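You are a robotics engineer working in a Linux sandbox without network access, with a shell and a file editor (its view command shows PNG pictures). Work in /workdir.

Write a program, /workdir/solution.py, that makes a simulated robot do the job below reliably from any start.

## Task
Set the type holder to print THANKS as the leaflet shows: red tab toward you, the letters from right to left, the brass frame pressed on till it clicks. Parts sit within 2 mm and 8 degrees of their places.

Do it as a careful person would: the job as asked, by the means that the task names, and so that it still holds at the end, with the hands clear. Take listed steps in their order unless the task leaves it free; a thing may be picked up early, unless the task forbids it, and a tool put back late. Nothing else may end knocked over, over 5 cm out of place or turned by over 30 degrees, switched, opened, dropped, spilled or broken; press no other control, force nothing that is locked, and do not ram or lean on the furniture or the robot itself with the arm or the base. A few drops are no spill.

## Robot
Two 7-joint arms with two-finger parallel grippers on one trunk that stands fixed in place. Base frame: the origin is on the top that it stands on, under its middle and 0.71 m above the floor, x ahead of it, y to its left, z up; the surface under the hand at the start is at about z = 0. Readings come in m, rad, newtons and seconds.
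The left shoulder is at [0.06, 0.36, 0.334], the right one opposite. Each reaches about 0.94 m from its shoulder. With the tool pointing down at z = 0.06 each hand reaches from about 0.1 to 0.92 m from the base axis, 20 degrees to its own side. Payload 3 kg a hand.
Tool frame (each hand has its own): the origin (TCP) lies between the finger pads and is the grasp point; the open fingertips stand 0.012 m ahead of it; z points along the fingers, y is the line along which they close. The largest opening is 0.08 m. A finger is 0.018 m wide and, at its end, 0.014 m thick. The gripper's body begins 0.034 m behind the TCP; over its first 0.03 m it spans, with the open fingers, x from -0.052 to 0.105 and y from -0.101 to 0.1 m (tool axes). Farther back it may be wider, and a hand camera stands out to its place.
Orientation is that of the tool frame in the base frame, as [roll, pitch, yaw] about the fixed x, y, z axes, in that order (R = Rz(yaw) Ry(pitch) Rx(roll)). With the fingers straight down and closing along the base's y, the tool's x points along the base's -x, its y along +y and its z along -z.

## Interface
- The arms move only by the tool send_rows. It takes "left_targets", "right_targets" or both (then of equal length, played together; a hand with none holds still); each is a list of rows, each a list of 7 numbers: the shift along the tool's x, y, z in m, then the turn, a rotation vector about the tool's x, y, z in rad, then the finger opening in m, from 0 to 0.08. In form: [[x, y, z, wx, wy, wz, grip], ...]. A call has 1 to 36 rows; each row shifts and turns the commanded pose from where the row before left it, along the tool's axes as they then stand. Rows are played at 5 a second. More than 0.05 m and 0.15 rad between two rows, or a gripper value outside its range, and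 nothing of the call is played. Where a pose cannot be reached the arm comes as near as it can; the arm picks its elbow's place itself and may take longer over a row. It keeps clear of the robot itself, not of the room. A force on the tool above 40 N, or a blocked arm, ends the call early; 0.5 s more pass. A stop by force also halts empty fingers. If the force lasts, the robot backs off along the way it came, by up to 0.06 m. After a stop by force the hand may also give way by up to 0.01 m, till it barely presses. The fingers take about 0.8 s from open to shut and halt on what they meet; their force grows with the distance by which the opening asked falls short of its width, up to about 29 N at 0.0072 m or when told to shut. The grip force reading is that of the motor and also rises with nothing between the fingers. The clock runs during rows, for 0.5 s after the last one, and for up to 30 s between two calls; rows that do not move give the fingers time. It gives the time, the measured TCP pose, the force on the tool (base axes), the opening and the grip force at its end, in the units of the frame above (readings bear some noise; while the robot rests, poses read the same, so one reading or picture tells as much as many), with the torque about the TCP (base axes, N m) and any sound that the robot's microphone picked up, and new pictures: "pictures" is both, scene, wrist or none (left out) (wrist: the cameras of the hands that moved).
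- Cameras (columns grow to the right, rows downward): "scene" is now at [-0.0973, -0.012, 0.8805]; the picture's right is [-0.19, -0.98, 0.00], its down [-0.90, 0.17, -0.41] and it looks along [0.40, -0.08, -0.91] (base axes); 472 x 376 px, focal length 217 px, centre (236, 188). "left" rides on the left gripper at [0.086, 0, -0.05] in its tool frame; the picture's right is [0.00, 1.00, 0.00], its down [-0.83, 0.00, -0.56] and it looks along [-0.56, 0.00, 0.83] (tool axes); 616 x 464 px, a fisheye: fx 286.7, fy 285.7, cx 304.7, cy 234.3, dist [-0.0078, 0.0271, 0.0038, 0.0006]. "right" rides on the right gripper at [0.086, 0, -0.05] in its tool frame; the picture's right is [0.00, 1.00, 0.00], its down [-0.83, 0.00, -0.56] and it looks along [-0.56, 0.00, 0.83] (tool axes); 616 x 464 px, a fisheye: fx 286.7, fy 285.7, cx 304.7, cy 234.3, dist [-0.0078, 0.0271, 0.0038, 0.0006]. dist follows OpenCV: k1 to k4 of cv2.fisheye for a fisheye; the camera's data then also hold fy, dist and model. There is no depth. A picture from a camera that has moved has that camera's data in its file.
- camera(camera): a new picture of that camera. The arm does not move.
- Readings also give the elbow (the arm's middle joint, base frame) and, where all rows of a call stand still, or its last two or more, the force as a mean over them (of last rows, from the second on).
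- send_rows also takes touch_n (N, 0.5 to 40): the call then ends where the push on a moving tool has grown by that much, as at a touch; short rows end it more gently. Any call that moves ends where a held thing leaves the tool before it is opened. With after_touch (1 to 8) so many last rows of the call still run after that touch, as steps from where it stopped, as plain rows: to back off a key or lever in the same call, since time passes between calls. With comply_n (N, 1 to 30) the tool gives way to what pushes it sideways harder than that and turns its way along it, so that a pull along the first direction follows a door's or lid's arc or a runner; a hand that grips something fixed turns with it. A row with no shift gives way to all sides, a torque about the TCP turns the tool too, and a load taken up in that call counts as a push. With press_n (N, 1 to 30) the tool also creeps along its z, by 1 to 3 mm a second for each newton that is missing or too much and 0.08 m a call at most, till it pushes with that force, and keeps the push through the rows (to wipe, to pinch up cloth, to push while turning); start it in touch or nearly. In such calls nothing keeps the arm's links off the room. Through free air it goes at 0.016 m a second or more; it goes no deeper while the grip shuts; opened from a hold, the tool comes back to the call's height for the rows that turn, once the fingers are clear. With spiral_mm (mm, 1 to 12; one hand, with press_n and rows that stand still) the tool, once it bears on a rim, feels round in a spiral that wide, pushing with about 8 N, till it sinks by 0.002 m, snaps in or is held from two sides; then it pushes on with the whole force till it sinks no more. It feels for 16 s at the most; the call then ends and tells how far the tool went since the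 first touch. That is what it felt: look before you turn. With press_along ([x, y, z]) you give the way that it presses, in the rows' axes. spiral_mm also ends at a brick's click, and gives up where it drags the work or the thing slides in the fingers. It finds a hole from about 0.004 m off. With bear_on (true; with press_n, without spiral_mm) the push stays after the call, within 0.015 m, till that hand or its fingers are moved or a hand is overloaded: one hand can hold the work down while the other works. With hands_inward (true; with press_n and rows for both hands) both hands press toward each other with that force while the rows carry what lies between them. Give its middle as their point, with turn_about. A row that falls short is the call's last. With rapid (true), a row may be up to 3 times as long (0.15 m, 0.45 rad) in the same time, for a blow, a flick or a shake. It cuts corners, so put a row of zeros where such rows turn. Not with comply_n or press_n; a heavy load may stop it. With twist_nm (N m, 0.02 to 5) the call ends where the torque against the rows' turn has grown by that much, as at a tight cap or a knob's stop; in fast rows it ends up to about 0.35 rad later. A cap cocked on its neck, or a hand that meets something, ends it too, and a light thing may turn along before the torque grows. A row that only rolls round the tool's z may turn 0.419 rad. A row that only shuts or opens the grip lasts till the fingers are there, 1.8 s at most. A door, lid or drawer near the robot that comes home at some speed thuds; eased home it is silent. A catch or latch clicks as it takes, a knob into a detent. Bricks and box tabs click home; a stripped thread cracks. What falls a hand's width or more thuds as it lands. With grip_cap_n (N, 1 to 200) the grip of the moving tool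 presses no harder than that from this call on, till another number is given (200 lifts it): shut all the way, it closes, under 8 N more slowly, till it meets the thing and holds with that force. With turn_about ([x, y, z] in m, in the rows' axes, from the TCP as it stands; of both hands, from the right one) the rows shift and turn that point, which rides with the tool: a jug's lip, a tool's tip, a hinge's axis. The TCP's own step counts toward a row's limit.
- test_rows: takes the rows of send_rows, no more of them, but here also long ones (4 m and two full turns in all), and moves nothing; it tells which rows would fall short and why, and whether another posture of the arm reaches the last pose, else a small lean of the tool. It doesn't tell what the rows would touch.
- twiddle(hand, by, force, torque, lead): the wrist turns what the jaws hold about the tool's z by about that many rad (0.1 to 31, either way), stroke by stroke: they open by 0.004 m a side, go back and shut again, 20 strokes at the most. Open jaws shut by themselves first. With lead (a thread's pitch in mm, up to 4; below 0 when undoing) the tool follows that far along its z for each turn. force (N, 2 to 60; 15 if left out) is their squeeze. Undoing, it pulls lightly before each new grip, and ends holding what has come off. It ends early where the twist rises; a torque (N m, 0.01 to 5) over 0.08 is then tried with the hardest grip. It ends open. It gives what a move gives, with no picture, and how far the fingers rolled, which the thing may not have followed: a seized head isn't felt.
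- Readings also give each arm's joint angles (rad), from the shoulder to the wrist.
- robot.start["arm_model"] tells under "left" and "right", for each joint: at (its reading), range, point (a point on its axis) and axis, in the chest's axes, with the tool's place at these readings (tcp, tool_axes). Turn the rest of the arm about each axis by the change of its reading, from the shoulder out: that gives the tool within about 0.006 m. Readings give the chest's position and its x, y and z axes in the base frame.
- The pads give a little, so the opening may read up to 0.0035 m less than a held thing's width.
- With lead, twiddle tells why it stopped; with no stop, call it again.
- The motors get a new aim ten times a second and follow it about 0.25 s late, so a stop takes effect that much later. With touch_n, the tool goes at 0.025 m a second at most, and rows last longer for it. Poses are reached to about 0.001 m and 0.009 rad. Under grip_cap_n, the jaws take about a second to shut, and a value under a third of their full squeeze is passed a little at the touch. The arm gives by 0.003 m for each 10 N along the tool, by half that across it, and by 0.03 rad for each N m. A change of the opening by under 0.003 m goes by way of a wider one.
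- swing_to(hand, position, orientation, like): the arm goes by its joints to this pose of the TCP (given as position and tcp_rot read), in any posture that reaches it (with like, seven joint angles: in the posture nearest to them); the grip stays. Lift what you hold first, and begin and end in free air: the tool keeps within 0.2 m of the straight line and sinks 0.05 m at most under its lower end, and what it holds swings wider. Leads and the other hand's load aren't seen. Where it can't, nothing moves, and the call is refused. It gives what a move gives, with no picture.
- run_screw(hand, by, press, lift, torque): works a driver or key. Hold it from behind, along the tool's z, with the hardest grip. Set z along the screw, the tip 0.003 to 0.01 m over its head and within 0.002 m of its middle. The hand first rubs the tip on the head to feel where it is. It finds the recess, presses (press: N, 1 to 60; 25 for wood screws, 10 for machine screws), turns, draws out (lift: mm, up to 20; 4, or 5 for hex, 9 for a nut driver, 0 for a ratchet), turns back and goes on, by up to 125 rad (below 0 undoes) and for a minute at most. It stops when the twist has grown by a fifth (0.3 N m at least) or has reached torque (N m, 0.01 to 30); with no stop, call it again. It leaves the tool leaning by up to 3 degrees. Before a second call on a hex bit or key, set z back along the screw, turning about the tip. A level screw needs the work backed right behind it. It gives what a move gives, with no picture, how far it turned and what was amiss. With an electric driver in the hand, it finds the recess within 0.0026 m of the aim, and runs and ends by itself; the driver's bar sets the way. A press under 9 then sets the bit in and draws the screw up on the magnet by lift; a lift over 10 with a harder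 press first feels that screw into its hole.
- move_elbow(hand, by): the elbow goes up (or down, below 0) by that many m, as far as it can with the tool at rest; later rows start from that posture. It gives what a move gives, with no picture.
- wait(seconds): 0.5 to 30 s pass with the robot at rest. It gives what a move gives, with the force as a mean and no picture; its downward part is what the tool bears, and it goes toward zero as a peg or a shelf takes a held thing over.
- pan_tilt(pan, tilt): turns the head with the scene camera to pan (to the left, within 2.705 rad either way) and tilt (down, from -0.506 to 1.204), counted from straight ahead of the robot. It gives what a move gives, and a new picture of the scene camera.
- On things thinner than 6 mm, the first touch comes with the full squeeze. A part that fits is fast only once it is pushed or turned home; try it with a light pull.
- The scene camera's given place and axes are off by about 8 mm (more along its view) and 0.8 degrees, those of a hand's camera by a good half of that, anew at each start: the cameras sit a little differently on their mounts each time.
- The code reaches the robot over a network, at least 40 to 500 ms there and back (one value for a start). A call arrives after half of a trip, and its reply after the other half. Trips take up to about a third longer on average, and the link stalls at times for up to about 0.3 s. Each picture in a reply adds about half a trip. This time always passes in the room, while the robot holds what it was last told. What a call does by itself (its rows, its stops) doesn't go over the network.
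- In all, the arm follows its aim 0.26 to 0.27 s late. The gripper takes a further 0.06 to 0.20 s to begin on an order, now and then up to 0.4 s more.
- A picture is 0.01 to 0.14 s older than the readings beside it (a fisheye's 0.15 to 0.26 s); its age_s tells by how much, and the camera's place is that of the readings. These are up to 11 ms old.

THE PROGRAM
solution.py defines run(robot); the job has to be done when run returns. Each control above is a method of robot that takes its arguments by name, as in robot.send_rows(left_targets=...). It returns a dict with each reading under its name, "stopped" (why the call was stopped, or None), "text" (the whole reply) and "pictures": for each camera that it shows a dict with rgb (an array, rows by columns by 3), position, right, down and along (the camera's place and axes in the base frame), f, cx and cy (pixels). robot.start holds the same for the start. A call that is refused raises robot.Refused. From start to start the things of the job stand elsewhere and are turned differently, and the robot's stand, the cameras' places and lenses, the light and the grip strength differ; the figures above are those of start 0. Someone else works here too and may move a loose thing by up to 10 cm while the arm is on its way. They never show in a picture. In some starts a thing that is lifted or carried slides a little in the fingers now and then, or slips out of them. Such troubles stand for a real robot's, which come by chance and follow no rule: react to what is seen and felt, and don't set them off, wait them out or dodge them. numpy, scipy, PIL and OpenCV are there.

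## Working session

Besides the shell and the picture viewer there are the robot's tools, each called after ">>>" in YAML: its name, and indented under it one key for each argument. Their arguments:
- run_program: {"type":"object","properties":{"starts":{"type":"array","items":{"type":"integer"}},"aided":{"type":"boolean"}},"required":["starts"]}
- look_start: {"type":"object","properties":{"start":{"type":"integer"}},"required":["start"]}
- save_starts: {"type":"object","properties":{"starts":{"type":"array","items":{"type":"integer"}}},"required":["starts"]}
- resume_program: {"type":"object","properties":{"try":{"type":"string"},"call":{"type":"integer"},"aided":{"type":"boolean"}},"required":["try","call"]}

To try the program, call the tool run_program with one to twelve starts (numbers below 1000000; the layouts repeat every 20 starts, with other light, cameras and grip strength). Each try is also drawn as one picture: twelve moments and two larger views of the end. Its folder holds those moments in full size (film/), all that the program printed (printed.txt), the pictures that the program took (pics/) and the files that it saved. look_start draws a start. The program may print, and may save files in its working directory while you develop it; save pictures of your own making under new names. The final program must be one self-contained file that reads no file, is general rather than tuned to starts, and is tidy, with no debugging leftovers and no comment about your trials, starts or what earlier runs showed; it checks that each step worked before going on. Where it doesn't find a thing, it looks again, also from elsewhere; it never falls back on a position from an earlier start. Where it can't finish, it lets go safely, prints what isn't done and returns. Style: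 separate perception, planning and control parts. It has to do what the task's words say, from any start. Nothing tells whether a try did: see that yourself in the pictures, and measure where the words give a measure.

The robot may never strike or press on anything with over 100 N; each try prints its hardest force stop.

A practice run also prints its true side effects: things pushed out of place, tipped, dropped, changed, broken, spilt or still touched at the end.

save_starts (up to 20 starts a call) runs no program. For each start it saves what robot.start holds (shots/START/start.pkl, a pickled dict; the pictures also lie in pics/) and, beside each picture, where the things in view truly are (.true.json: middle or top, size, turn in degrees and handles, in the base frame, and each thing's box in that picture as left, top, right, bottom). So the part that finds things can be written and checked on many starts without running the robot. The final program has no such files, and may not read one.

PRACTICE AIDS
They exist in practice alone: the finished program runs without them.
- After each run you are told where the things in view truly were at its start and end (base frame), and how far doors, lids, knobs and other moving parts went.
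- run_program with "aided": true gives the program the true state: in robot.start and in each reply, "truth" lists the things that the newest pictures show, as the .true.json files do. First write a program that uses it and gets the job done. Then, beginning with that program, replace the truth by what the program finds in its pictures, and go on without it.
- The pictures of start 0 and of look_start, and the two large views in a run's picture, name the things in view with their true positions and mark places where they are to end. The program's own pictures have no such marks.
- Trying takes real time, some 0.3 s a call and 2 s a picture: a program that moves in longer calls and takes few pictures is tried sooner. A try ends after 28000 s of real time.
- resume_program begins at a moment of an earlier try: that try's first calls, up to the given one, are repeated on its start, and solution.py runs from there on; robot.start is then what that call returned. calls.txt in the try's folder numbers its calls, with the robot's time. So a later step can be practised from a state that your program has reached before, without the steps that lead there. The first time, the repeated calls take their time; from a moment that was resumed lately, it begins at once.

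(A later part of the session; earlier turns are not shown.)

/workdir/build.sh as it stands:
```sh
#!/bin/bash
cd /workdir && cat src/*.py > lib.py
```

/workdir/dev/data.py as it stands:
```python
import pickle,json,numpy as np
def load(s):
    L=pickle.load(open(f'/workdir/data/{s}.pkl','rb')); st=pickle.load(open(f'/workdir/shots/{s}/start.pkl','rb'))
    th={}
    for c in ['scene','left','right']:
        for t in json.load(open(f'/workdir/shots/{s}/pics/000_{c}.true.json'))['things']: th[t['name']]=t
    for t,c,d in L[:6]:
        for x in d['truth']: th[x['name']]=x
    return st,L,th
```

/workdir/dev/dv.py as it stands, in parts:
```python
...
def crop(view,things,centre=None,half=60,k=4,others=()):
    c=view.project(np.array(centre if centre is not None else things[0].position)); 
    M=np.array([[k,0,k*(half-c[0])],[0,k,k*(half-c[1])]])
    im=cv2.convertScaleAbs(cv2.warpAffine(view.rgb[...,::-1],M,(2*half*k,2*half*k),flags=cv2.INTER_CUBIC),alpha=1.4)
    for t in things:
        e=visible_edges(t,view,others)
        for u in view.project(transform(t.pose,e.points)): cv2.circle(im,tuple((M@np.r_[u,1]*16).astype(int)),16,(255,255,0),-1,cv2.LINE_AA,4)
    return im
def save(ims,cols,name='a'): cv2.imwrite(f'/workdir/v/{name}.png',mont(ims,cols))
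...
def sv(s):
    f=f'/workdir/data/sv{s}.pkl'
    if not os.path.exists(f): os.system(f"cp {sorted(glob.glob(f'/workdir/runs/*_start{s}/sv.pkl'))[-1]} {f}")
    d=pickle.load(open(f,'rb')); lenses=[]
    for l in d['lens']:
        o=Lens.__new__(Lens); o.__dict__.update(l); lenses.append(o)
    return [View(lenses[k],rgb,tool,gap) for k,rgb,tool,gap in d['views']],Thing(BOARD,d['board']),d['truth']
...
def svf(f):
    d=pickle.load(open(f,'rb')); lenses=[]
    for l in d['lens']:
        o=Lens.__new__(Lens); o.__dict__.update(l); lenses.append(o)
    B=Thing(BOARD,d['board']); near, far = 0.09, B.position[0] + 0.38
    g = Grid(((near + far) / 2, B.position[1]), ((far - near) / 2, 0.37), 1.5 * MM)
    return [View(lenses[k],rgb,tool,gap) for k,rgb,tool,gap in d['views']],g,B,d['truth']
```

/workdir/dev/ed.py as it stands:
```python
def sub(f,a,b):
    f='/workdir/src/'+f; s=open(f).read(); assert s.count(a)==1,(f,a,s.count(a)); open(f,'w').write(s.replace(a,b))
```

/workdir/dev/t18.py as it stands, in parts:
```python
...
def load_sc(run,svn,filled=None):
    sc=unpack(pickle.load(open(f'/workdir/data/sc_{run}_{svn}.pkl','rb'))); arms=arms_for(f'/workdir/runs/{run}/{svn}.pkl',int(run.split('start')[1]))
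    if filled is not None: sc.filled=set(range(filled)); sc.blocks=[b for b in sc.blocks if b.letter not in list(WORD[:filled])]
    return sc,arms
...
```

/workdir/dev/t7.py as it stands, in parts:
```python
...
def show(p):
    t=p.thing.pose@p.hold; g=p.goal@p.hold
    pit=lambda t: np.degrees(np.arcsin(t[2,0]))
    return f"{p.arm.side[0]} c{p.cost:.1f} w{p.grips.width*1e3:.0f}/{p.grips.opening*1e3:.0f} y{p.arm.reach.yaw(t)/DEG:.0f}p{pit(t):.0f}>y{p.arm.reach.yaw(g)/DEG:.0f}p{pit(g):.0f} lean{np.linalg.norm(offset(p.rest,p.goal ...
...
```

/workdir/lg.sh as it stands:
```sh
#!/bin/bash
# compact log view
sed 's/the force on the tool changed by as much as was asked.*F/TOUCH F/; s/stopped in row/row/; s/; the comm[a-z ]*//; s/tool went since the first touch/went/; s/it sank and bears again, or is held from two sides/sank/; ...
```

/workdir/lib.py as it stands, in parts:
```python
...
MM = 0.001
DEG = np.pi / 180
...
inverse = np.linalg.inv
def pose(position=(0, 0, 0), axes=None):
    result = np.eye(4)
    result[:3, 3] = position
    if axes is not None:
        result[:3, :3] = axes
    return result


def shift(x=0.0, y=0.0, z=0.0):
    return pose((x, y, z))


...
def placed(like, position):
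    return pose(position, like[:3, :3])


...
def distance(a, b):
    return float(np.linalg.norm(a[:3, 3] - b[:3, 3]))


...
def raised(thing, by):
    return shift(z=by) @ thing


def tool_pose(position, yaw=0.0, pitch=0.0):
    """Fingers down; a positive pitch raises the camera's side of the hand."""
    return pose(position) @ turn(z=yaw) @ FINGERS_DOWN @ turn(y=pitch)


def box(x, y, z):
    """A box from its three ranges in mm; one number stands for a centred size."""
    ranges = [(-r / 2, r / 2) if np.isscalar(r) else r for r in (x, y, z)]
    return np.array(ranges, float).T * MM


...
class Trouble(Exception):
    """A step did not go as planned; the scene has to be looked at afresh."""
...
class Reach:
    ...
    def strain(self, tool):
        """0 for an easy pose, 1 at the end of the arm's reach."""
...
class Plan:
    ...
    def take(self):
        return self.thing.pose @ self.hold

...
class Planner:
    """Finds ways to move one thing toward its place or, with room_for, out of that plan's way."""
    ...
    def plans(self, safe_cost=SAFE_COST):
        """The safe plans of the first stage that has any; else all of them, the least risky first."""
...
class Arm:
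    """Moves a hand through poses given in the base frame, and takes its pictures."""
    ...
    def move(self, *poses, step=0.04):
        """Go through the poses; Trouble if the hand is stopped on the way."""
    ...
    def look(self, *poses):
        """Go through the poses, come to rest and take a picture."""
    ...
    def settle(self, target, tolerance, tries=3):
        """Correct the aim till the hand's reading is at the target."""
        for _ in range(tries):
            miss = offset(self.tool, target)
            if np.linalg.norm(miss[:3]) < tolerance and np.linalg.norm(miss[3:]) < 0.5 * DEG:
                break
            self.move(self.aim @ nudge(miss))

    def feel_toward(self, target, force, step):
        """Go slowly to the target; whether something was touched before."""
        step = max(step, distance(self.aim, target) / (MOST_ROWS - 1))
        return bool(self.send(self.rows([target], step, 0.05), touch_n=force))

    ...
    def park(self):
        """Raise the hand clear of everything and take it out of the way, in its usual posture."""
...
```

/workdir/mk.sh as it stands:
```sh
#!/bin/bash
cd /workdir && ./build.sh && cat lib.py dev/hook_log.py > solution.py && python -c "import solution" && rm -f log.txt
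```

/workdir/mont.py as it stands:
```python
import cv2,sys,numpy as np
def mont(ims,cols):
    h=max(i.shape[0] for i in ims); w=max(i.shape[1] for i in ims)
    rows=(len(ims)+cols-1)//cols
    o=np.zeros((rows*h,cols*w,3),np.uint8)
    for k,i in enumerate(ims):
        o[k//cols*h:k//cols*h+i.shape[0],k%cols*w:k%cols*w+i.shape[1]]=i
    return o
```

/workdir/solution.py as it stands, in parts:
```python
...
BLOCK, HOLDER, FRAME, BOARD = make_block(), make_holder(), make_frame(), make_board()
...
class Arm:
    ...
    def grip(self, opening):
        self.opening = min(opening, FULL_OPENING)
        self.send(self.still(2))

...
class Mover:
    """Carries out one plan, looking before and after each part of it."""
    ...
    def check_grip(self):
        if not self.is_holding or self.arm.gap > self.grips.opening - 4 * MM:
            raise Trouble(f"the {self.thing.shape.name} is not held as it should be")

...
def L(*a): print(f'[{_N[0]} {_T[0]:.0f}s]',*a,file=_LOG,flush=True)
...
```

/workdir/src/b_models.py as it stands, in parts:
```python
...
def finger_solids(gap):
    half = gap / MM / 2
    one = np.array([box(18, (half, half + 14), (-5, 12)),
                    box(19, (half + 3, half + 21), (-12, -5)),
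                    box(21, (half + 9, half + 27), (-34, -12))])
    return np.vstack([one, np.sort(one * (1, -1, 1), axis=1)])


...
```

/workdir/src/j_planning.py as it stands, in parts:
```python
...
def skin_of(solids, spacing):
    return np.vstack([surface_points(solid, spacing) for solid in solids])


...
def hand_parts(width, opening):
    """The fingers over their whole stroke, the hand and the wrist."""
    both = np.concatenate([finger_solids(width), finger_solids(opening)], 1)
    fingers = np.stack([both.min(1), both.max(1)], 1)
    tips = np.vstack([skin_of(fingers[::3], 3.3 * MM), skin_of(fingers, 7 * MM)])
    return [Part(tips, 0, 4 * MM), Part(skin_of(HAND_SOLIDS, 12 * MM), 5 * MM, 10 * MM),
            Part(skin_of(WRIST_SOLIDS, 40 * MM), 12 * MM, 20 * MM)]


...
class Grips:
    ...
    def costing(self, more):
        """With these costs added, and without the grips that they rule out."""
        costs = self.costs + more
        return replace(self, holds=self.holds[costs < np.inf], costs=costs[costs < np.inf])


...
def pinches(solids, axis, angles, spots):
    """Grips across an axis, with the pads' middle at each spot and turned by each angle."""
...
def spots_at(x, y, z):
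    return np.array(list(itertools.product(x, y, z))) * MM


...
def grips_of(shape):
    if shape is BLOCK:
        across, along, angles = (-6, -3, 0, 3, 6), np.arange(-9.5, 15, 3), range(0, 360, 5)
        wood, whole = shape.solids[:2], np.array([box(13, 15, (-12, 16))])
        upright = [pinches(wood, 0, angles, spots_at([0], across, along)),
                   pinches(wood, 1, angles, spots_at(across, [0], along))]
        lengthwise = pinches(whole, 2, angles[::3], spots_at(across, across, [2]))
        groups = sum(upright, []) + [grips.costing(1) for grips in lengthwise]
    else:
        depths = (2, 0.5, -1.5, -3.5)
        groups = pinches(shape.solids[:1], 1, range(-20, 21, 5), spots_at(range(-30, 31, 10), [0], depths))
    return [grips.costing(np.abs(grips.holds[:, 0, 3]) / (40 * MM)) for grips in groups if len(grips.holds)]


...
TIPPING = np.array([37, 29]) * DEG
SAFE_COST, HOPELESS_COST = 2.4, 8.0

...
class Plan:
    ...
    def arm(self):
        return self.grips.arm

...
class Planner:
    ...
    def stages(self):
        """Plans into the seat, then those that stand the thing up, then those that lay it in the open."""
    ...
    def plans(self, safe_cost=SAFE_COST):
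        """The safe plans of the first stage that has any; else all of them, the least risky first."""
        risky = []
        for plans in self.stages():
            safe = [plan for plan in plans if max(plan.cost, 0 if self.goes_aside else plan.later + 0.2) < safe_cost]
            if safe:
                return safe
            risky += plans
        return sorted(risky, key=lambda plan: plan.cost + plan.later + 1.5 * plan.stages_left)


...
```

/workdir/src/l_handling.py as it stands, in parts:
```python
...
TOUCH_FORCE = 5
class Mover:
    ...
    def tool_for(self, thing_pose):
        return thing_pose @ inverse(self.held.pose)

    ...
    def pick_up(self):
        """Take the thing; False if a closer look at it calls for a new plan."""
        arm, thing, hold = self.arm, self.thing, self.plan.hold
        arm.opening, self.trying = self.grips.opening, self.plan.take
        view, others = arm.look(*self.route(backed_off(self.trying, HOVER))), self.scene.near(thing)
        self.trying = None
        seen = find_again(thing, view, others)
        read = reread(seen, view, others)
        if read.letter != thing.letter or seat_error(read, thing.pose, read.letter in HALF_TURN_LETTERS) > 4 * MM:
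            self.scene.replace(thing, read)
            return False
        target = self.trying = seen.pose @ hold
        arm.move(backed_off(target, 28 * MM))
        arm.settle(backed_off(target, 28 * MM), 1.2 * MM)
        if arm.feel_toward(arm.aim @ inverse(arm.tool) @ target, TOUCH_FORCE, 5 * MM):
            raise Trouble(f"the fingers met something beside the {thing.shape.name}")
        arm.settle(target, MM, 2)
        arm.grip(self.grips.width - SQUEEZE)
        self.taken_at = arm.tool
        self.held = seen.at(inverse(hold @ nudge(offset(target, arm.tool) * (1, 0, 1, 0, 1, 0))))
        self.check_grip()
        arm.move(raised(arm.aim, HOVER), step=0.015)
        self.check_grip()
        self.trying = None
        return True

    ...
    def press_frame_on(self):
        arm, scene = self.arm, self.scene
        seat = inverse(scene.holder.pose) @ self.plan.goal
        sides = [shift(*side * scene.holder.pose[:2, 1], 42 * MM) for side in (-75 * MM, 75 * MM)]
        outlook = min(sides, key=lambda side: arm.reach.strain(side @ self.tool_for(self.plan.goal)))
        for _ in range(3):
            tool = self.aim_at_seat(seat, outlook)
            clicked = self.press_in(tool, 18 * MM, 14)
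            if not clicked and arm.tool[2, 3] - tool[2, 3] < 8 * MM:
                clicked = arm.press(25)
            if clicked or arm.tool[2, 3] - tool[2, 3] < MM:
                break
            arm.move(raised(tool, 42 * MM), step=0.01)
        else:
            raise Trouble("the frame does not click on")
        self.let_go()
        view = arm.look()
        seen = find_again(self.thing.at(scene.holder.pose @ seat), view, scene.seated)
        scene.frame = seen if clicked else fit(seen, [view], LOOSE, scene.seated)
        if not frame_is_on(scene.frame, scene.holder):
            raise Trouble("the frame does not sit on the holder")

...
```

```bash
cd /workdir/dev && export OMP_NUM_THREADS=1 && python - <<'EOF'
from dv import *
V,g,B,T=svf('/workdir/runs/026_start42/sv2.pkl')
for k,t in T.items(): print(k,np.round(t['centre'],3),t.get('yaw'),t.get('tilt'))
V0,_,_,T0=svf('/workdir/runs/026_start42/sv.pkl')
print([(k,np.round(t['centre'],3),t.get('yaw'),t.get('tilt')) for k,t in T0.items() if ' e ' in k or ' l ' in k])
c=np.array(T['brass frame']['centre'])
ims=[crop(v,[],c,half=110,k=2) for v in V[:8]]
save(ims,4)
EOF
```

```text
type holder [0.246 0.052 0.023] -90.0 0
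letter t block [ 0.252 -0.006  0.036] -90.0 0
letter h block [0.252 0.017 0.036] -90.0 0
letter a block [0.251 0.041 0.036] -90.0 0
letter n block [0.252 0.064 0.036] 90.0 0
letter k block [0.251 0.087 0.036] -89.0 0
letter s block [0.251 0.111 0.036] 90.0 0
brass frame [0.362 0.056 0.035] -100.0 140
flask lid [ 0.717 -0.088  0.147] -90.0 0
stamp leaflet [0.624 0.191 0.133] -94.0 0
vacuum flask [ 0.717 -0.088  0.073] -90.0 0
olive gel pen cap [0.4   0.214 0.004] 81.0 90
letter e block [0.355 0.088 0.026] -98.0 84
letter l block [0.4   0.027 0.026] -97.0 0
remote control [ 0.679 -0.142  0.007] -99.0 0
frosted gel pen cap [0.319 0.237 0.004] -102.0 90
thick marker cap [0.292 0.263 0.007] -125.0 91
plain twin-tip pen cap [0.322 0.312 0.004] -142.0 91
peach gel pen cap [0.307 0.294 0.005] -170.0 90
pen holder [0.427 0.626 0.051] -83.0 0
aqua click pen [0.35  0.556 0.005] -104.0 90
pen button [0.296 0.569 0.004] None None
thick black marker [0.282 0.553 0.008] -97.0 90
grey rollerball pen [0.284 0.615 0.005] -92.0 90
black brush pen [0.323 0.534 0.005] -98.0 90
olive gel pen [0.283 0.579 0.004] -94.0 90
black double marker [0.317 0.522 0.005] -99.0 90
peach gel pen [0.296 0.515 0.005] -99.0 90
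phone stand [ 0.402 -0.173  0.037] -114.0 0
scribble pad [ 0.225 -0.235  0.005] -94.0 0
stamp work board [0.285 0.059 0.006] -90.0 0
frosted glass bowl [ 0.693 -0.27   0.021] -90.0 0
rollerball cap [0.254 0.258 0.005] 12.0 90
clipped twin-tip pen cap [0.263 0.272 0.005] -158.0 90
long black twin marker cap [0.312 0.331 0.004] -90.0 90
short double marker cap [0.258 0.316 0.004] 123.0 92
long fine liner cap [0.311 0.351 0.005] -90.0 90
sketching pencil guard [0.323 0.359 0.004] -90.0 90
wooden pen tray [ 0.235 -0.5    0.012] 0.0 0
wiping cloth [ 0.475 -0.52   0.001] None None
grey twin-tip pen [0.287 0.506 0.004] -100.0 90
long double marker cap [0.252 0.533 0.006] 81.0 90
dark sketching pencil [0.269 0.359 0.004] -90.0 90
black charcoal pencil [0.258 0.391 0.004] -88.0 90
brush pen cap [0.221 0.286 0.005] -137.0 90
[('letter e block', array([0.33 , 0.09 , 0.026]), -90.0, 0), ('letter l block', array([0.393, 0.03 , 0.026]), -90.0, 0)]
```

View /workdir/v/a.png

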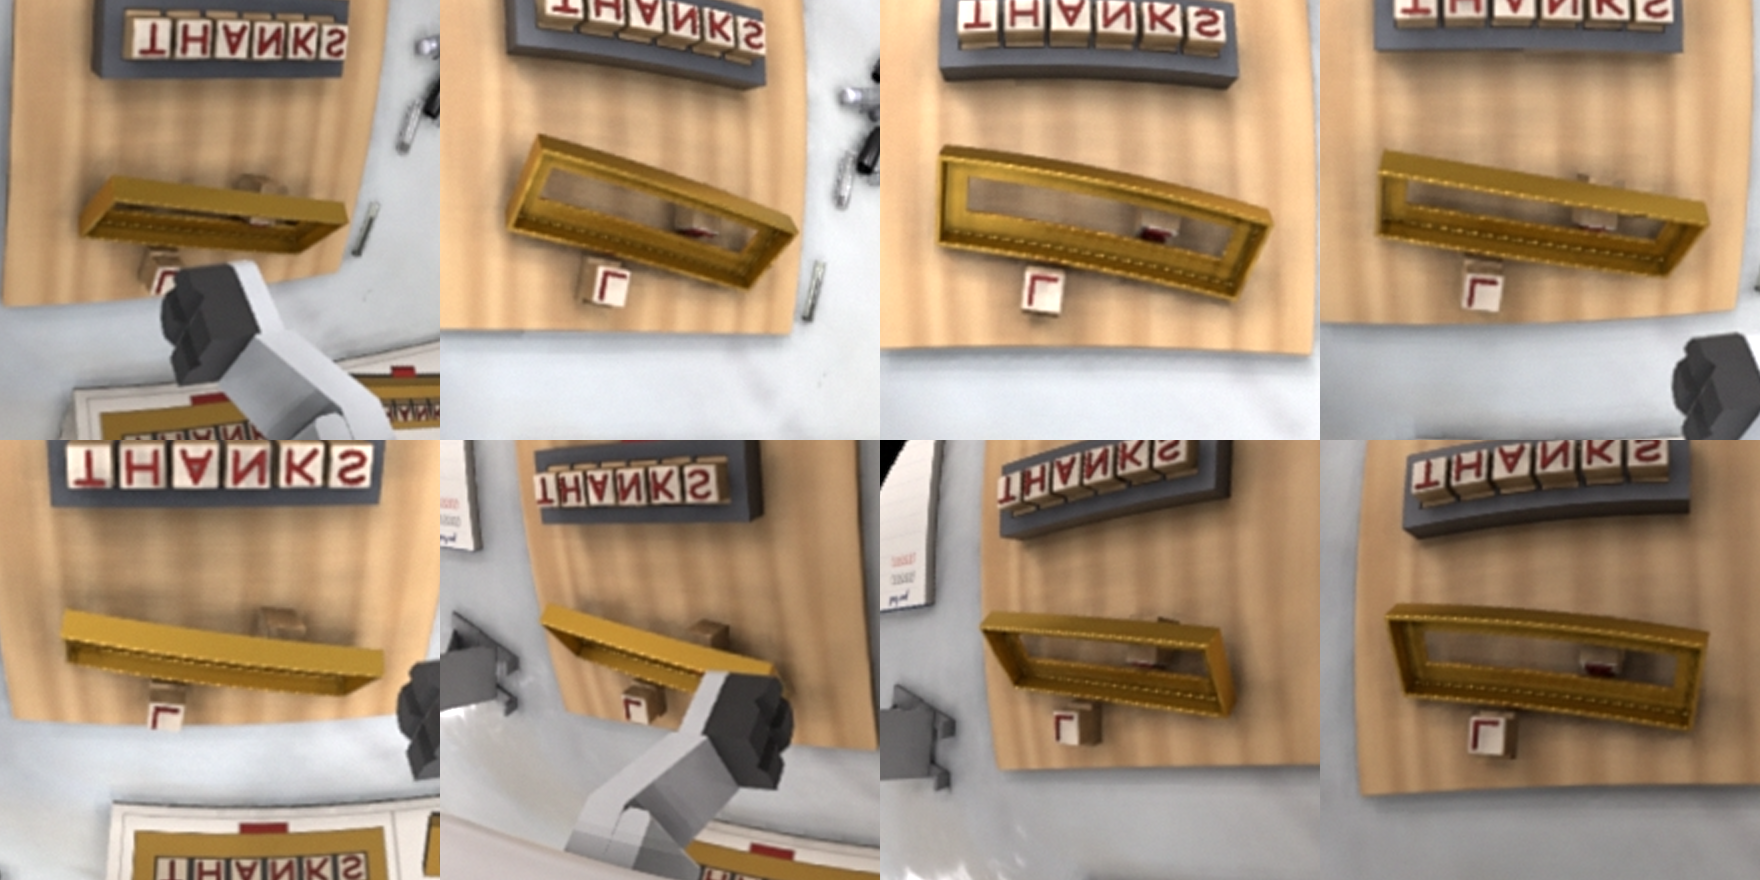

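```bash
cd /workdir && ./lg.sh 026_start59 200 | sed -n '/PLAN frame/,$p' | head -30;  ./lg.sh 021_start39 200 | sed -n '/PLAN frame/,$p' | grep -v again | head -48
```

```text
[201 416s] PLAN frame None tilt0 right c1.5 w54/66 y92p-0>y90p-0 SEAT
[203 419s]   v27 again frame 0.87 [-0.5,-0.9,0] [0,0,0.1] truth brass fr [0.3,0.3,-0.5] tilt 0
[205 422s]   >> row 6 (right hand): TOUCH F [[0.3,0.5,0.1]]
[205 422s] TROUBLE the fingers met something beside the frame
[233 476s] SCENE filled {0,1,2,3,4,5} holder [291.1,-1.2,34.0] -89.5 frame [215.8,-2.0,26.6] E@372,32,24t0 L@437,-26,24t0
[234 476s] PLAN frame None tilt0 left c1.5 w54/66 y-88p0>y-90p0 SEAT
[236 495s]   v28 again frame 0.93 [0,-0.2,0] [0,0,0] truth brass fr [0,0,-0.5] tilt 0
[240 500s]   >> row 6 (left hand): TOUCH F [[0,-0.1,0.9]]
[240 500s] TROUBLE the fingers met something beside the frame
[268 556s] SCENE filled {0,1,2,3,4,5} holder [291.4,-1.2,34.0] -89.6 frame [215.8,-2.0,26.5] E@372,32,24t0 L@437,-26,24t0
[269 556s] PLAN frame None tilt0 right c1.9 w54/66 y92p-0>y90p0 SEAT
[271 582s]   v29 again frame 0.87 [0.6,-0.3,0] [0,0,0.1] truth brass fr [0.1,0.6,-0.5] tilt 0
[279 593s]   v30 held 0.63 [0,-0.3,-0.2] [0,-0.2,0.1] gap 53.7 truth brass fr [0.1,0.9,-0.1] tilt 0
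[279 593s]   v31 again holder 0.69 [0,0.4,0] [0,0,0] truth type hol [5.7,-0.2,0] tilt 0
[285 602s]   >> the right went: [0.0002,-0.0004,-0.0004] | heard: snap | row 4 (right hand): sankF [[0.6,0.4,-3.2]]
[285 602s]   pressed [-0.3,0.9,0.4] True
[288 606s]   v32 again frame 0.86 [0.9,0.6,0] [0,0,0] truth brass fr [0.2,0.7,-0.5] tilt 0
[288 606s]   frame_is_on True [-0.9,-0.6,0] [0,0,180.0]
[288 606s]   frame_is_on True [-0.9,-0.6,0] [0,0,180.0]
[290 613s] END real 724 s
[192 368s] PLAN frame None tilt1 right c1.3 w54/66 y91p-0>y91p-0 SEAT
[199 379s] TROUBLE the frame is not held as it should be
[229 432s] SCENE filled {0,1,2,3,4,5} holder [290.7,1.5,33.9] -89.3 frame [214.5,-1.1,26.9] E@371,33,24t0 L@436,-25,24t0
[230 432s]   test: left hand would fall short: row 3,4 (row 3: joint 2,4 at its end (1 is at the shoulder); short by 0.143 m and 0.314 rad; another posture of the arm reaches the last pos
[231 432s]   test: left hand would fall short: row 3,4 (row 3: joint 2,4 at its end (1 is at the shoulder); short by 0.143 m and 0.314 rad; another posture of the arm reaches the last pos
[232 432s]   test: right hand would fall short: row 4 (row 4: the arm would meet the robot's body; short by 0.118 m and 0.262 rad; another posture of the arm reaches the last pose)
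[233 432s]   test: right hand would fall short: row 4 (row 4: the arm would meet the robot's body; short by 0.118 m and 0.262 rad; another posture of the arm reaches the last pose)
[234 432s]   test: left hand would fall short: row 2,3,4,5,6,7,8,9 (row 2: the arm would meet the robot's body; short by 0.015 m and 0.035 rad; another posture of the arm reaches the
[235 432s]   test: left hand would fall short: row 2,3,4,5,6 (row 2: the arm would meet the robot's body; short by 0.015 m and 0.035 rad; another posture of the arm reaches the last pos
[236 432s] PLAN frame None tilt1 left c1.9 w54/66 y-89p10>y-89p10 SEAT
[243 464s] TROUBLE the frame is not held as it should be
[274 522s] SCENE filled set() holder [289.9,-1.8,48.2] -89.1 frame [215.5,-0.6,27.0] E@371,33,24t0 L@436,-25,24t0
[275 522s] PLAN holder None tilt2 left c0.8 w48/60 y-89p0>y-90p0 lean0 rest0 at [302.5,-4.8]
[277 548s] TROUBLE the holder is not where it was
[306 603s] SCENE filled set() holder [291.9,-1.8,48.1] -89.4 frame [215.8,-0.7,27.3] E@371,33,24t0 L@436,-25,24t0
[307 603s] PLAN holder None tilt6 left c1.1 w48/60 y-89p0>y-90p0 lean0 rest0 at [296.8,-10.8]
[309 624s] TROUBLE the holder is not where it was
[338 678s] SCENE filled {0,1,2,3} holder [291.1,1.4,37.3] -89.4 frame [215.6,-0.7,27.2] E@371,33,24t0 L@436,-25,24t0 S@290,60,35t0
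[339 678s] PLAN holder None tilt6 left c2.4 w48/60 y-89p1>y-90p0 lean0 rest0 at [297.6,-46.8]
[341 700s] TROUBLE the holder is not where it was
[371 755s] SCENE filled {0,1,2,3,4,5} holder [290.7,1.6,34.2] -89.4 frame [215.6,-0.7,27.1] E@371,33,24t0 L@436,-25,24t0
[372 755s]   test: left hand would fall short: row 4 (row 4: the arm would meet the robot's body; short by 0.092 m and 0.209 rad; another posture of the arm reaches the last pose)
[373 755s]   test: left hand would fall short: row 4 (row 4: the arm would meet the robot's body; short by 0.092 m and 0.209 rad; another posture of the arm reaches the last pose)
[374 755s]   test: right hand would fall short: row 4 (row 4: the arm would meet the robot's body; short by 0.113 m and 0.244 rad; another posture of the arm reaches the last pose)
[375 755s]   test: right hand would fall short: row 4 (row 4: the arm would meet the robot's body; short by 0.113 m and 0.244 rad; another posture of the arm reaches the last pose)
[376 755s]   test: left hand would fall short: row 4 (row 4: the arm would meet the robot's body; short by 0.124 m and 0.262 rad; another posture of the arm reaches the last pose)
[377 755s]   test: left hand would fall short: row 4 (row 4: the arm would meet the robot's body; short by 0.124 m and 0.262 rad; another posture of the arm reaches the last pose)
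[378 755s]   test: left hand would fall short: row 2,3,4,5,6,7,8,9 (row 2: the arm would meet the robot's body; short by 0.007 m and 0.017 rad; another posture of the arm reaches the
[379 755s]   test: left hand would fall short: row 2,3,4,5,6 (row 2: the arm would meet the robot's body; short by 0.007 m and 0.017 rad; another posture of the arm reaches the last pos
[380 755s]   test: right hand would fall short: row 2,3,4,5,6,7,8,9 (row 2: the arm would meet the robot's body; short by 0.009 m and 0.017 rad; another posture of the arm reaches th
[381 755s]   test: right hand would fall short: row 2,3,4,5,6 (row 2: the arm would meet the robot's body; short by 0.009 m and 0.017 rad; another posture of the arm reaches the last po
[382 755s] PLAN frame None tilt1 right c1.8 w54/66 y91p10>y91p10 SEAT
[387 788s]   >> row 6 (right hand): TOUCH F [[0.6,0.1,0.6]]
[387 788s] TROUBLE the fingers met something beside the frame
[416 844s] SCENE filled {0,1,2,3,4,5} holder [290.8,1.6,34.2] -89.4 frame [215.6,-0.5,27.2] E@371,33,24t0 L@436,-25,24t0
[417 844s]   test: left hand would fall short: row 4 (row 4: the arm would meet the robot's body; short by 0.082 m and 0.192 rad; another posture of the arm reaches the last pose)
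[418 844s]   test: left hand would fall short: row 4 (row 4: the arm would meet the robot's body; short by 0.082 m and 0.192 rad; another posture of the arm reaches the last pose)
[419 844s]   test: left hand would fall short: row 4 (row 4: the arm would meet the robot's body; short by 0.114 m and 0.244 rad; another posture of the arm reaches the last pose)
[420 844s]   test: left hand would fall short: row 4 (row 4: the arm would meet the robot's body; short by 0.114 m and 0.244 rad; another posture of the arm reaches the last pose)
[421 844s]   test: right hand would fall short: row 4 (row 4: the arm would meet the robot's body; short by 0.11 m and 0.244 rad; another posture of the arm reaches the last pose)
[422 844s]   test: right hand would fall short: row 4 (row 4: the arm would meet the robot's body; short by 0.11 m and 0.244 rad; another posture of the arm reaches the last pose)
[423 844s]   test: right hand would fall short: row 3,4,5,6,7,8,9 (row 3: the arm would meet the robot's body; short by 0.167 m and 0.401 rad; another posture of the arm reaches the l
[424 844s]   test: right hand would fall short: row 3,4,5,6 (row 3: the arm would meet the robot's body; short by 0.167 m and 0.401 rad; another posture of the arm reaches the last pose)
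[425 844s]   test: left hand would fall short: row 3,4,5,6,7 (row 3: the arm would meet the robot's body; short by 0.163 m and 0.384 rad; another posture of the arm reaches the last pos
[426 844s]   test: left hand would fall short: row 3,4,5,6 (row 3: the arm would meet the robot's body; short by 0.163 m and 0.384 rad; another posture of the arm reaches the last pose)
[427 844s]   test: left hand would fall short: row 2,3,4,5,6,7,8,9 (row 2: the arm would meet the robot's body; short by 0.049 m and 0.122 rad; another posture of the arm reaches the
[428 844s]   test: left hand would fall short: row 2,3,4,5,6 (row 2: the arm would meet the robot's body; short by 0.049 m and 0.122 rad; another posture of the arm reaches the last pos
[429 844s] PLAN frame None tilt0 right c2.6 w54/66 y91p10>y91p10 SEAT
```

```bash
cd /workdir && sed -n 196,208p runs/026_start59/calls.txt | cut -c1-220; ./build.sh; cat lib.py > solution.py; cat >> solution.py <<'EOF'


def run(robot):
    arms=[Arm(robot,s) for s in ('right','left')]
    for a in arms: a.park()
    a=arms[0]; a.opening=0.02
    wall=0.2914+0.024
    for d in (12.5,14.5,16,17.5,19,20.5,22,24):
        p=np.array([wall+d*MM+0.01,-0.045,0.052])
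        t=tool_pose(p,yaw=90*DEG)
        a.move(raised(t,0.03),t); a.settle(t,0.3*MM,4)
        hit=a.feel_toward(raised(a.aim,-0.027),1.5,0.8*MM)
        print(d,hit,'tool',np.round(a.tool[:3,3]*1e3,1),'d',round((a.tool[0,3]-a.gap/2-wall)*1e3,1),'edge at tool z',round((a.tool[2,3]-0.034)*1e3,1),a.reply['right_contact_force'],[l[:200] for l in a.reply['text'].split('\n') if 'stopped' in l], [np.round(t['centre'],4) for t in a.reply.get('truth') or [] if 'type holder' in t['name']])
        a.move(raised(a.aim,0.04)); a.look()
        print('   ',[np.round(t['centre'],4) for t in a.reply.get('truth') or [] if 'type holder' in t['name']])
EOF
```

```text
196 403.8 s send_rows
197 411.6 s send_rows
198 413.2 s send_rows
199 414.5 s send_rows
200 415.6 s send_rows
201 416.5 s test_rows
202 417.8 s send_rows
203 419.0 s send_rows
204 420.1 s send_rows
205 422.4 s send_rows
206 425.0 s send_rows
207 429.1 s send_rows
208 432.4 s send_rows
```

>>> resume_program:
  try: "026_start59"
  call: 200
  aided: true

```text
start 59: the program ran to its end; ended at 538 s after 66 calls; force stops 0; side effects: none; picture: runs/027_start59/film.png
truly, at the start (base frame, m): type holder middle [0.287, 0.001, 0.023], turned -88.0 degrees; letter t block middle [0.273, -0.129, 0.026], turned 149.0 degrees; letter h block middle [0.518, -0.113, 0.014], turned 45.0 degrees; letter a block middle [0.402, -0.14, 0.014], turned -100.0 degrees; letter n block middle [0.27, 0.119, 0.026], turned -147.0 degrees; letter k block middle [0.522, 0.0, 0.014], turned -131.0 degrees; letter s block middle [0.408, 0.117, 0.026], turned -27.0 degrees; brass frame middle [0.216, -0.001, 0.02], turned -88.0 degrees; flask lid middle [0.767, -0.138, 0.147], turned -90.0 degrees; vacuum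 flask middle [0.767, -0.138, 0.073], turned -90.0 degrees; stamp leaflet middle [0.667, 0.132, 0.133], turned -92.0 degrees; remote control middle [0.729, -0.192, 0.007], turned -99.0 degrees; frosted glass bowl middle [0.743, -0.32, 0.021], turned -90.0 degrees; phone stand middle [0.452, -0.223, 0.037], turned -114.0 degrees; olive gel pen cap middle [0.45, 0.164, 0.004], turned 81.0 degrees; plain twin-tip pen cap middle [0.372, 0.262, 0.004], turned -142.0 degrees
truly, at the end (base frame, m): type holder middle [0.286, -0.001, 0.023], turned -90.0 degrees; letter t block middle [0.291, -0.059, 0.036], turned -90.0 degrees; letter h block middle [0.291, -0.036, 0.036], turned 90.0 degrees; letter a block middle [0.291, -0.013, 0.036], turned -90.0 degrees; letter n block middle [0.291, 0.011, 0.036], turned 90.0 degrees; letter k block middle [0.291, 0.034, 0.036], turned -89.0 degrees; letter s block middle [0.291, 0.057, 0.036], turned -90.0 degrees; brass frame middle [0.216, -0.002, 0.02], turned -89.0 degrees; stamp work board middle [0.328, 0.001, 0.006], turned -89.0 degrees; letter e block middle [0.372, 0.032, 0.026], turned -89.0 degrees; letter l block middle [0.437, -0.026, 0.026], turned -89.0 degrees; phone stand middle [0.452, -0.223, 0.037], turned -114.0 degrees; olive gel pen cap middle [0.45, 0.164, 0.004], turned 81.0 degrees; frosted gel pen cap middle [0.369, 0.187, 0.004], turned -102.0 degrees; rollerball cap middle [0.304, 0.208, 0.005], turned 12.0 degrees; scribble pad middle [0.275, -0.285, 0.005], turned -94.0 degrees
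truly, parts that move: pen button slides from 0 (shut) to 5 (open) mm: -0 at the start, -0 to -0 on the way, -0 at the end; right table drawer slides from 0 (shut) to 280 (open) mm: 0 at the start, 0 to 0 on the way, 0 at the end
12.5 True tool [337.9 -44.6  46.4] d 12.3 edge at tool z 12.4 [0.3, -0.3, -0.2] ["stopped in row 8 (right hand): the force on the tool changed by as much as was asked; the commanded pose now lies on the row's line, as far along as the tool got"] [array([ 0.286, -0.001,  0.023])]
    [array([ 0.286, -0.001,  0.023])]
14.5 True tool [339.8 -44.1  46.1] d 14.2 edge at tool z 12.1 [0.3, -0.7, 0.1] ["stopped in row 11 (right hand): the force on the tool changed by as much as was asked; the commanded pose now lies on the row's line, as far along as the tool got"] [array([ 0.286, -0.001,  0.023])]
    [array([ 0.286, -0.001,  0.023])]
16 True tool [341.  -44.2  28.2] d 15.4 edge at tool z -5.8 [0.7, 0.5, 0.3] ["stopped in row 34 (right hand): the force on the tool changed by as much as was asked; the commanded pose now lies on the row's line, as far along as the tool got"] [array([ 0.286, -0.001,  0.023])]
    [array([ 0.286, -0.001,  0.023])]
17.5 False tool [343.3 -44.1  25.8] d 17.7 edge at tool z -8.2 [-0.4, 0.6, 0.1] [] [array([ 0.286, -0.001,  0.023])]
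    [array([ 0.286, -0.001,  0.023])]
19 False tool [344.7 -44.6  24.2] d 19.1 edge at tool z -9.8 [0.0, -0.4, -0.2] [] [array([ 0.286, -0.001,  0.023])]
    [array([ 0.286, -0.001,  0.023])]
20.5 False tool [346.9 -45.1  26.3] d 21.3 edge at tool z -7.7 [0.4, -0.2, -0.3] [] [array([ 0.286, -0.001,  0.023])]
    [array([ 0.286, -0.001,  0.023])]
22 False tool [347.  -45.6  24.3] d 21.4 edge at tool z -9.7 [-0.2, -0.5, 0.1] [] [array([ 0.286, -0.001,  0.023])]
    [array([ 0.286, -0.001,  0.023])]
24 False tool [349.  -43.   25.1] d 23.4 edge at tool z -8.9 [-0.8, 0.4, 1.6] [] [array([ 0.286, -0.001,  0.023])]
    [array([ 0.286, -0.001,  0.023])]
```

```bash
cd /workdir && cat lib.py > solution.py; cat >> solution.py <<'EOF'


def run(robot):
    arms=[Arm(robot,s) for s in ('right','left')]
    for a in arms: a.park()
    a=arms[0]
    for op,y in ((0.066,0),(0.066,-0.01),(0.066,-0.02),(0.066,-0.03),(0.066,-0.05),(0.060,0),(0.072,-0.05)):
        a.opening=op
        t=tool_pose((0.2158,y,0.045),yaw=91*DEG)
        a.move(placed(t,(0.3,-0.1,0.12)) if a.tool[2,3]>0.2 else raised(t,0.03),raised(t,0.03),t); a.settle(t,0.3*MM,4)
        hit=a.feel_toward(raised(a.aim,-0.023),2,0.8*MM)
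        print(op,y,hit,'tool',np.round(a.tool[:3,3]*1e3,1),a.reply['right_contact_force'],a.reply['right_torque'])
        a.move(raised(a.aim,0.04)); a.look()
        print('   ',[np.round(t['centre'],4) for t in a.reply.get('truth') or [] if 'type holder' in t['name'] or 'brass' in t['name']])
EOF
cd dev; export OMP_NUM_THREADS=1; python - <<'EOF'
from t18 import *
sc,arms=load_sc('026_start59','sv2')
pl=Planner(sc,arms,sc.frame); P=pl.plans(9)
for p in P[:12]: print(show(p),(p.take[:3,3]*1e3).round(1),(p.hold[:3,3]*1e3).round(1))
EOF
```

```text
r c1.5 w54/66 y92p-0>y90p0 lean0 rest0 [215.8  -2.   32.1] [0.  0.  5.5]
l c1.5 w54/66 y-88p0>y-90p0 lean0 rest0 [215.8  -2.   32.1] [0.  0.  5.5]
r c1.8 w54/66 y92p-0>y90p0 lean0 rest0 [215.5   8.   32.1] [10.   0.   5.5]
l c1.8 w54/66 y-88p0>y-90p0 lean0 rest0 [215.5   8.   32.1] [10.   0.   5.5]
r c1.8 w54/66 y92p-0>y90p0 lean0 rest0 [216.1 -12.   32.1] [-10.    0.    5.5]
l c1.8 w54/66 y-88p0>y-90p0 lean0 rest0 [216.1 -12.   32.1] [-10.    0.    5.5]
r c1.9 w54/66 y92p-0>y90p0 lean0 rest0 [215.   28.   32.1] [30.   0.   5.5]
l c1.9 w54/66 y-88p0>y-90p0 lean0 rest0 [215.   28.   32.1] [30.   0.   5.5]
r c2.0 w54/66 y92p5>y90p5 lean0 rest0 [215.5   8.3  32. ] [10.3  0.   5.5]
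l c2.0 w54/66 y-88p-5>y-90p-5 lean0 rest0 [215.5   8.3  32. ] [10.3  0.   5.5]
r c2.0 w54/66 y92p-0>y90p0 lean0 rest0 [215.3  18.   32.1] [20.   0.   5.5]
l c2.0 w54/66 y-88p0>y-90p0 lean0 rest0 [215.3  18.   32.1] [20.   0.   5.5]
```

>>> resume_program:
  try: "026_start59"
  call: 200
  aided: true

```text
start 59: the program ran to its end; ended at 518 s after 57 calls; force stops 0; side effects: none; picture: runs/028_start59/film.png
truly, at the start (base frame, m): type holder middle [0.287, 0.001, 0.023], turned -88.0 degrees; letter t block middle [0.273, -0.129, 0.026], turned 149.0 degrees; letter h block middle [0.518, -0.113, 0.014], turned 45.0 degrees; letter a block middle [0.402, -0.14, 0.014], turned -100.0 degrees; letter n block middle [0.27, 0.119, 0.026], turned -147.0 degrees; letter k block middle [0.522, 0.0, 0.014], turned -131.0 degrees; letter s block middle [0.408, 0.117, 0.026], turned -27.0 degrees; brass frame middle [0.216, -0.001, 0.02], turned -88.0 degrees; flask lid middle [0.767, -0.138, 0.147], turned -90.0 degrees; vacuum flask middle [0.767, -0.138, 0.073], turned -90.0 degrees; stamp leaflet middle [0.667, 0.132, 0.133], turned -92.0 degrees; remote control middle [0.729, -0.192, 0.007], turned -99.0 degrees; frosted glass bowl middle [0.743, -0.32, 0.021], turned -90.0 degrees; phone stand middle [0.452, -0.223, 0.037], turned -114.0 degrees; olive gel pen cap middle [0.45, 0.164, 0.004], turned 81.0 degrees; plain twin-tip pen cap middle [0.372, 0.262, 0.004], turned -142.0 degrees
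truly, at the end (base frame, m): type holder middle [0.286, -0.001, 0.023], turned -90.0 degrees; letter t block middle [0.292, -0.059, 0.036], turned -90.0 degrees; letter h block middle [0.291, -0.036, 0.036], turned 90.0 degrees; letter a block middle [0.292, -0.013, 0.036], turned -90.0 degrees; letter n block middle [0.291, 0.011, 0.036], turned 90.0 degrees; letter k block middle [0.291, 0.034, 0.036], turned -89.0 degrees; letter s block middle [0.291, 0.058, 0.036], turned -89.0 degrees; brass frame middle [0.216, -0.002, 0.02], turned -89.0 degrees; stamp work board middle [0.328, 0.001, 0.006], turned -89.0 degrees; letter e block middle [0.372, 0.032, 0.026], turned -89.0 degrees; letter l block middle [0.437, -0.026, 0.026], turned -89.0 degrees; scribble pad middle [0.275, -0.285, 0.005], turned -94.0 degrees; rollerball cap middle [0.304, 0.208, 0.005], turned 12.0 degrees; right table drawer middle [0.092, -0.24, -0.098], slid to 0.0 (shut 0.0, open 0.28); frosted gel pen cap middle [0.369, 0.187, 0.004], turned -102.0 degrees; thick marker cap middle [0.342, 0.213, 0.007], turned -125.0 degrees
truly, parts that move: right table drawer slides from 0 (shut) to 280 (open) mm: 0 at the start, 0 to 0 on the way, 0 at the end
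0.066 0 True tool [2.16e+02 2.00e-01 3.10e+01] [0.1, 0.6, 1.0] [-0.02, 0.01, 0.04]
    [array([ 0.286, -0.001,  0.023]), array([ 0.216, -0.002,  0.02 ])]
0.066 -0.01 True tool [215.7 -10.1  31.5] [-0.2, -0.1, -0.5] [0.03, -0.01, 0.01]
    [array([ 0.286, -0.001,  0.023]), array([ 0.216, -0.002,  0.02 ])]
0.066 -0.02 True tool [216.1 -20.3  30.9] [-0.2, -0.6, 1.2] [0.01, -0.01, -0.01]
    [array([ 0.286, -0.001,  0.023]), array([ 0.216, -0.002,  0.02 ])]
0.066 -0.03 True tool [217.  -30.4  25.4] [0.8, -0.3, -1.1] [0.0, -0.01, -0.01]
    [array([ 0.286, -0.001,  0.023]), array([ 0.216, -0.002,  0.02 ])]
0.066 -0.05 True tool [214.5 -49.8  24.3] [0.5, -0.3, 0.1] [0.03, -0.03, -0.04]
    [array([ 0.286, -0.001,  0.023]), array([ 0.216, -0.002,  0.02 ])]
0.06 0 True tool [216.3   0.5  31.3] [0.4, -0.1, 0.1] [0.01, -0.03, 0.0]
    [array([ 0.286, -0.001,  0.023]), array([ 0.216, -0.002,  0.02 ])]
0.072 -0.05 True tool [215.5 -49.8  27. ] [-0.5, -0.1, 0.5] [-0.03, -0.03, 0.04]
    [array([ 0.286, -0.001,  0.023]), array([ 0.216, -0.002,  0.02 ])]
```

```bash
cd /workdir && python - <<'EOF'
import sys; sys.path.insert(0,'dev')
from ed import sub
sub('b_models.py','''    one = np.array([box(18, (half, half + 14), (-5, 12)),
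                    box(19, (half + 3, half + 21), (-12, -5)),
''','''    one = np.array([box(18, (half, half + 14.3), (-4, 12.5)),
                    box(19, (half + 2, half + 17.5), (-8, -4)),
                    box(19, (half + 3, half + 21), (-12, -8)),
''')
sub('j_planning.py','skin_of(fingers[::3], 3.3 * MM)','skin_of(fingers[::4], 3.3 * MM)')
sub('j_planning.py','''        depths = (2, 0.5, -1.5, -3.5)
        groups = pinches(shape.solids[:1], 1, range(-20, 21, 5), spots_at(range(-30, 31, 10), [0], depths))
''','''        angles, along = range(-20, 21, 5), range(-30, 31, 10)
        groups = [grips.costing(cost) for depth, cost in ((2, 1.0), (0.5, 0.4), (-1.5, 0), (-3.5, 0))
                  for grips in pinches(shape.solids[:1], 1, angles, spots_at(along, [0], [depth]))]
''')
sub('l_handling.py','''        if arm.feel_toward(arm.aim @ inverse(arm.tool) @ target, TOUCH_FORCE, 5 * MM):
            raise Trouble(f"the fingers met something beside the {thing.shape.name}")
        arm.settle(target, MM, 2)
''','''        if not arm.feel_toward(arm.aim @ inverse(arm.tool) @ target, TOUCH_FORCE, 5 * MM):
            arm.settle(target, MM, 2)
        elif arm.tool[2, 3] - target[2, 3] < 2 * MM:
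            arm.move(raised(arm.aim, MM))
        else:
            raise Trouble(f"the fingers met something beside the {thing.shape.name}")
''')
sub('l_handling.py','''        sides = [shift(*side * scene.holder.pose[:2, 1], 42 * MM) for side in (-75 * MM, 75 * MM)]
        outlook = min(sides, key=lambda side: arm.reach.strain(side @ self.tool_for(self.plan.goal)))
''','''        sides = [shift(*side * scene.holder.pose[:2, 1], 42 * MM) for side in (-75 * MM, 75 * MM)]
        tools = [side @ self.tool_for(self.plan.goal) for side in sides]
        outlook = sides[np.argmin([distance(tool, arm.tool) + (arm.reach.strain(tool) > 1) for tool in tools])]
''')
EOF
./mk.sh; grep -n "finger_solids" src/*.py; cat src/f_stereo.py; cd dev; export OMP_NUM_THREADS=1; python - <<'EOF'
from t18 import *
sc,arms=load_sc('026_start59','sv2')
pl=Planner(sc,arms,sc.frame); P=pl.plans()
for p in P[:6]: print(show(p),(p.take[:3,3]*1e3).round(1),(p.hold[:3,3]*1e3).round(1))
EOF
```

```text
src/b_models.py:178:def finger_solids(gap):
src/c_views.py:76:        solids = np.vstack([finger_solids(gap), HAND_SOLIDS[:2]]) + padding
src/j_planning.py:24:    both = np.concatenate([finger_solids(width), finger_solids(opening)], 1)
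# =============================================================================
# Perception: heights from several views
# =============================================================================
def fine_detail(view):
    """The picture's brightness without its soft shadows, and where it is shown."""
    light = np.log(view.rgb @ np.float32([0.25, 0.35, 0.4]) + 30)
    detail = cv2.GaussianBlur(light, (0, 0), 0.6) - cv2.GaussianBlur(light, (0, 0), 2.5)
    return np.dstack([detail, cv2.erode(view.shown, np.ones((5, 5)))])


def shared_edges(views, details, grid, height):
    """For each cell of a level plane, how well the views agree on an edge there."""
    total = energy = count = 0
    for view, detail in zip(views, details):
        light, shown = cv2.split(sample(detail, view.pixels_of(grid, height)))
        slope = np.stack([cv2.Sobel(light, -1, 1, 0), cv2.Sobel(light, -1, 0, 1)]) / 8
        slope *= shown / (cv2.magnitude(*slope) + 0.02)
        total, energy, count = total + slope, energy + (slope ** 2).sum(0), count + shown
    shared = ((total ** 2).sum(0) - energy) / np.maximum(count * (count - 1), 1)
    shared, energy = (cv2.GaussianBlur(layer, (0, 0), 1.2)
                      for layer in (shared, energy / np.maximum(count, 1)))
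    return shared / (energy + 0.06) - 1.2 / np.maximum(count, 1) ** 1.5


def edge_points(views, grid, heights):
    """Points in the room at which the views agree on an edge, and their colour cues."""
    details = [fine_detail(view) for view in views]
    scores = np.array([shared_edges(views, details, grid, height) for height in heights])
    peaks = (scores > 0.4) & (scores == ndimage.maximum_filter1d(scores, 5, axis=0))
    level, *index = np.nonzero(peaks)
    beside = np.max([scores[(np.clip(level + k, 0, len(heights) - 1), *index)] for k in (-3, 3)], 0)
    points, scores = grid.place(np.transpose(index), heights[level][:, None]), scores[peaks]

    # A pixel shows one point only: keep those that are the best along most of their rays.
    wins = votes = cues = 0
    for view in views:
        pixels = view.project(points)
        seen = sample(view.shown, pixels) > 0.5
        columns, rows = np.clip(np.round(pixels).astype(int), 0, np.array(view.lens.size) - 1).T
        best = np.zeros(view.shown.shape, np.float32)
        np.maximum.at(best, (rows, columns), scores)
        best = cv2.dilate(best, np.ones((3, 3)))
        wins, votes = wins + seen * (scores > best[rows, columns] - 0.12), votes + seen
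        cues = cues + seen[:, None] * view.cues[rows, columns]
    kept = (wins > 0.55 * votes) & (scores > beside + 0.2)
    return points[kept], cues[kept] / votes[kept, None]


r c2.4 w54/59 y92p-0>y90p0 lean0 rest0 [215.   28.   28.6] [30.  0.  2.]
l c2.4 w54/59 y-88p0>y-90p0 lean0 rest0 [215.   28.   28.6] [30.  0.  2.]
l c2.6 w54/59 y-88p0>y-90p0 lean0 rest0 [216.6 -32.   28.6] [-30.   0.   2.]
r c2.6 w54/59 y92p-0>y90p0 lean0 rest0 [216.6 -32.   28.6] [-30.   0.   2.]
r c2.8 w54/66 y92p-0>y90p0 lean0 rest0 [215.8  -2.   32.1] [0.  0.  5.5]
l c2.8 w54/66 y-88p0>y-90p0 lean0 rest0 [215.8  -2.   32.1] [0.  0.  5.5]
```

```bash
cd /workdir && python - <<'EOF'
import sys; sys.path.insert(0,'dev')
from ed import sub
sub('j_planning.py','''        """The safe plans of the first stage that has any; else all of them, the least risky first."""
        risky = []
        for plans in self.stages():
''','''        """The safe plans of the first stage that has any; else all of them, the least risky first."""
        risky = []
        for plans in self.stages():
            safe_cost = min([safe_cost] + [max(plan.cost, plan.later) - DETOUR_GAIN for plan in risky])
''')
sub('j_planning.py','SAFE_COST, HOPELESS_COST = 2.4, 8.0','SAFE_COST, HOPELESS_COST, DETOUR_GAIN = 2.4, 8.0, 0.5')
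EOF
cat > dev/hook_drop.py <<'EOF'

_DROPS=list(DROPS)
_pi2=Mover.press_in
def _drop(s,tool,*a):
    if s.thing.shape is FRAME and _DROPS:
        f,dy=_DROPS.pop(0); arm=s.arm
        over=raised(tool,arm.aim[2,3]-tool[2,3])
        arm.move(placed(arm.aim,(1-f)*arm.aim[:3,3]+f*over[:3,3]+(0,dy,0)),step=0.02)
        arm.grip(0.08); L('DROPPED',f,dy); s.check_grip()
    return _pi2(s,tool,*a)
Mover.press_in=_drop
MOST_SURVEYS=SURVEYS
EOF
cat > mkdrop.sh <<'EOF'
#!/bin/bash
cd /workdir && ./mk.sh && (echo "DROPS=$1; SURVEYS=$2"; cat dev/hook_drop.py) >> solution.py
EOF
chmod +x mkdrop.sh; ./mkdrop.sh "[(0.35,0)]" 2
```

```text
(no output)
```

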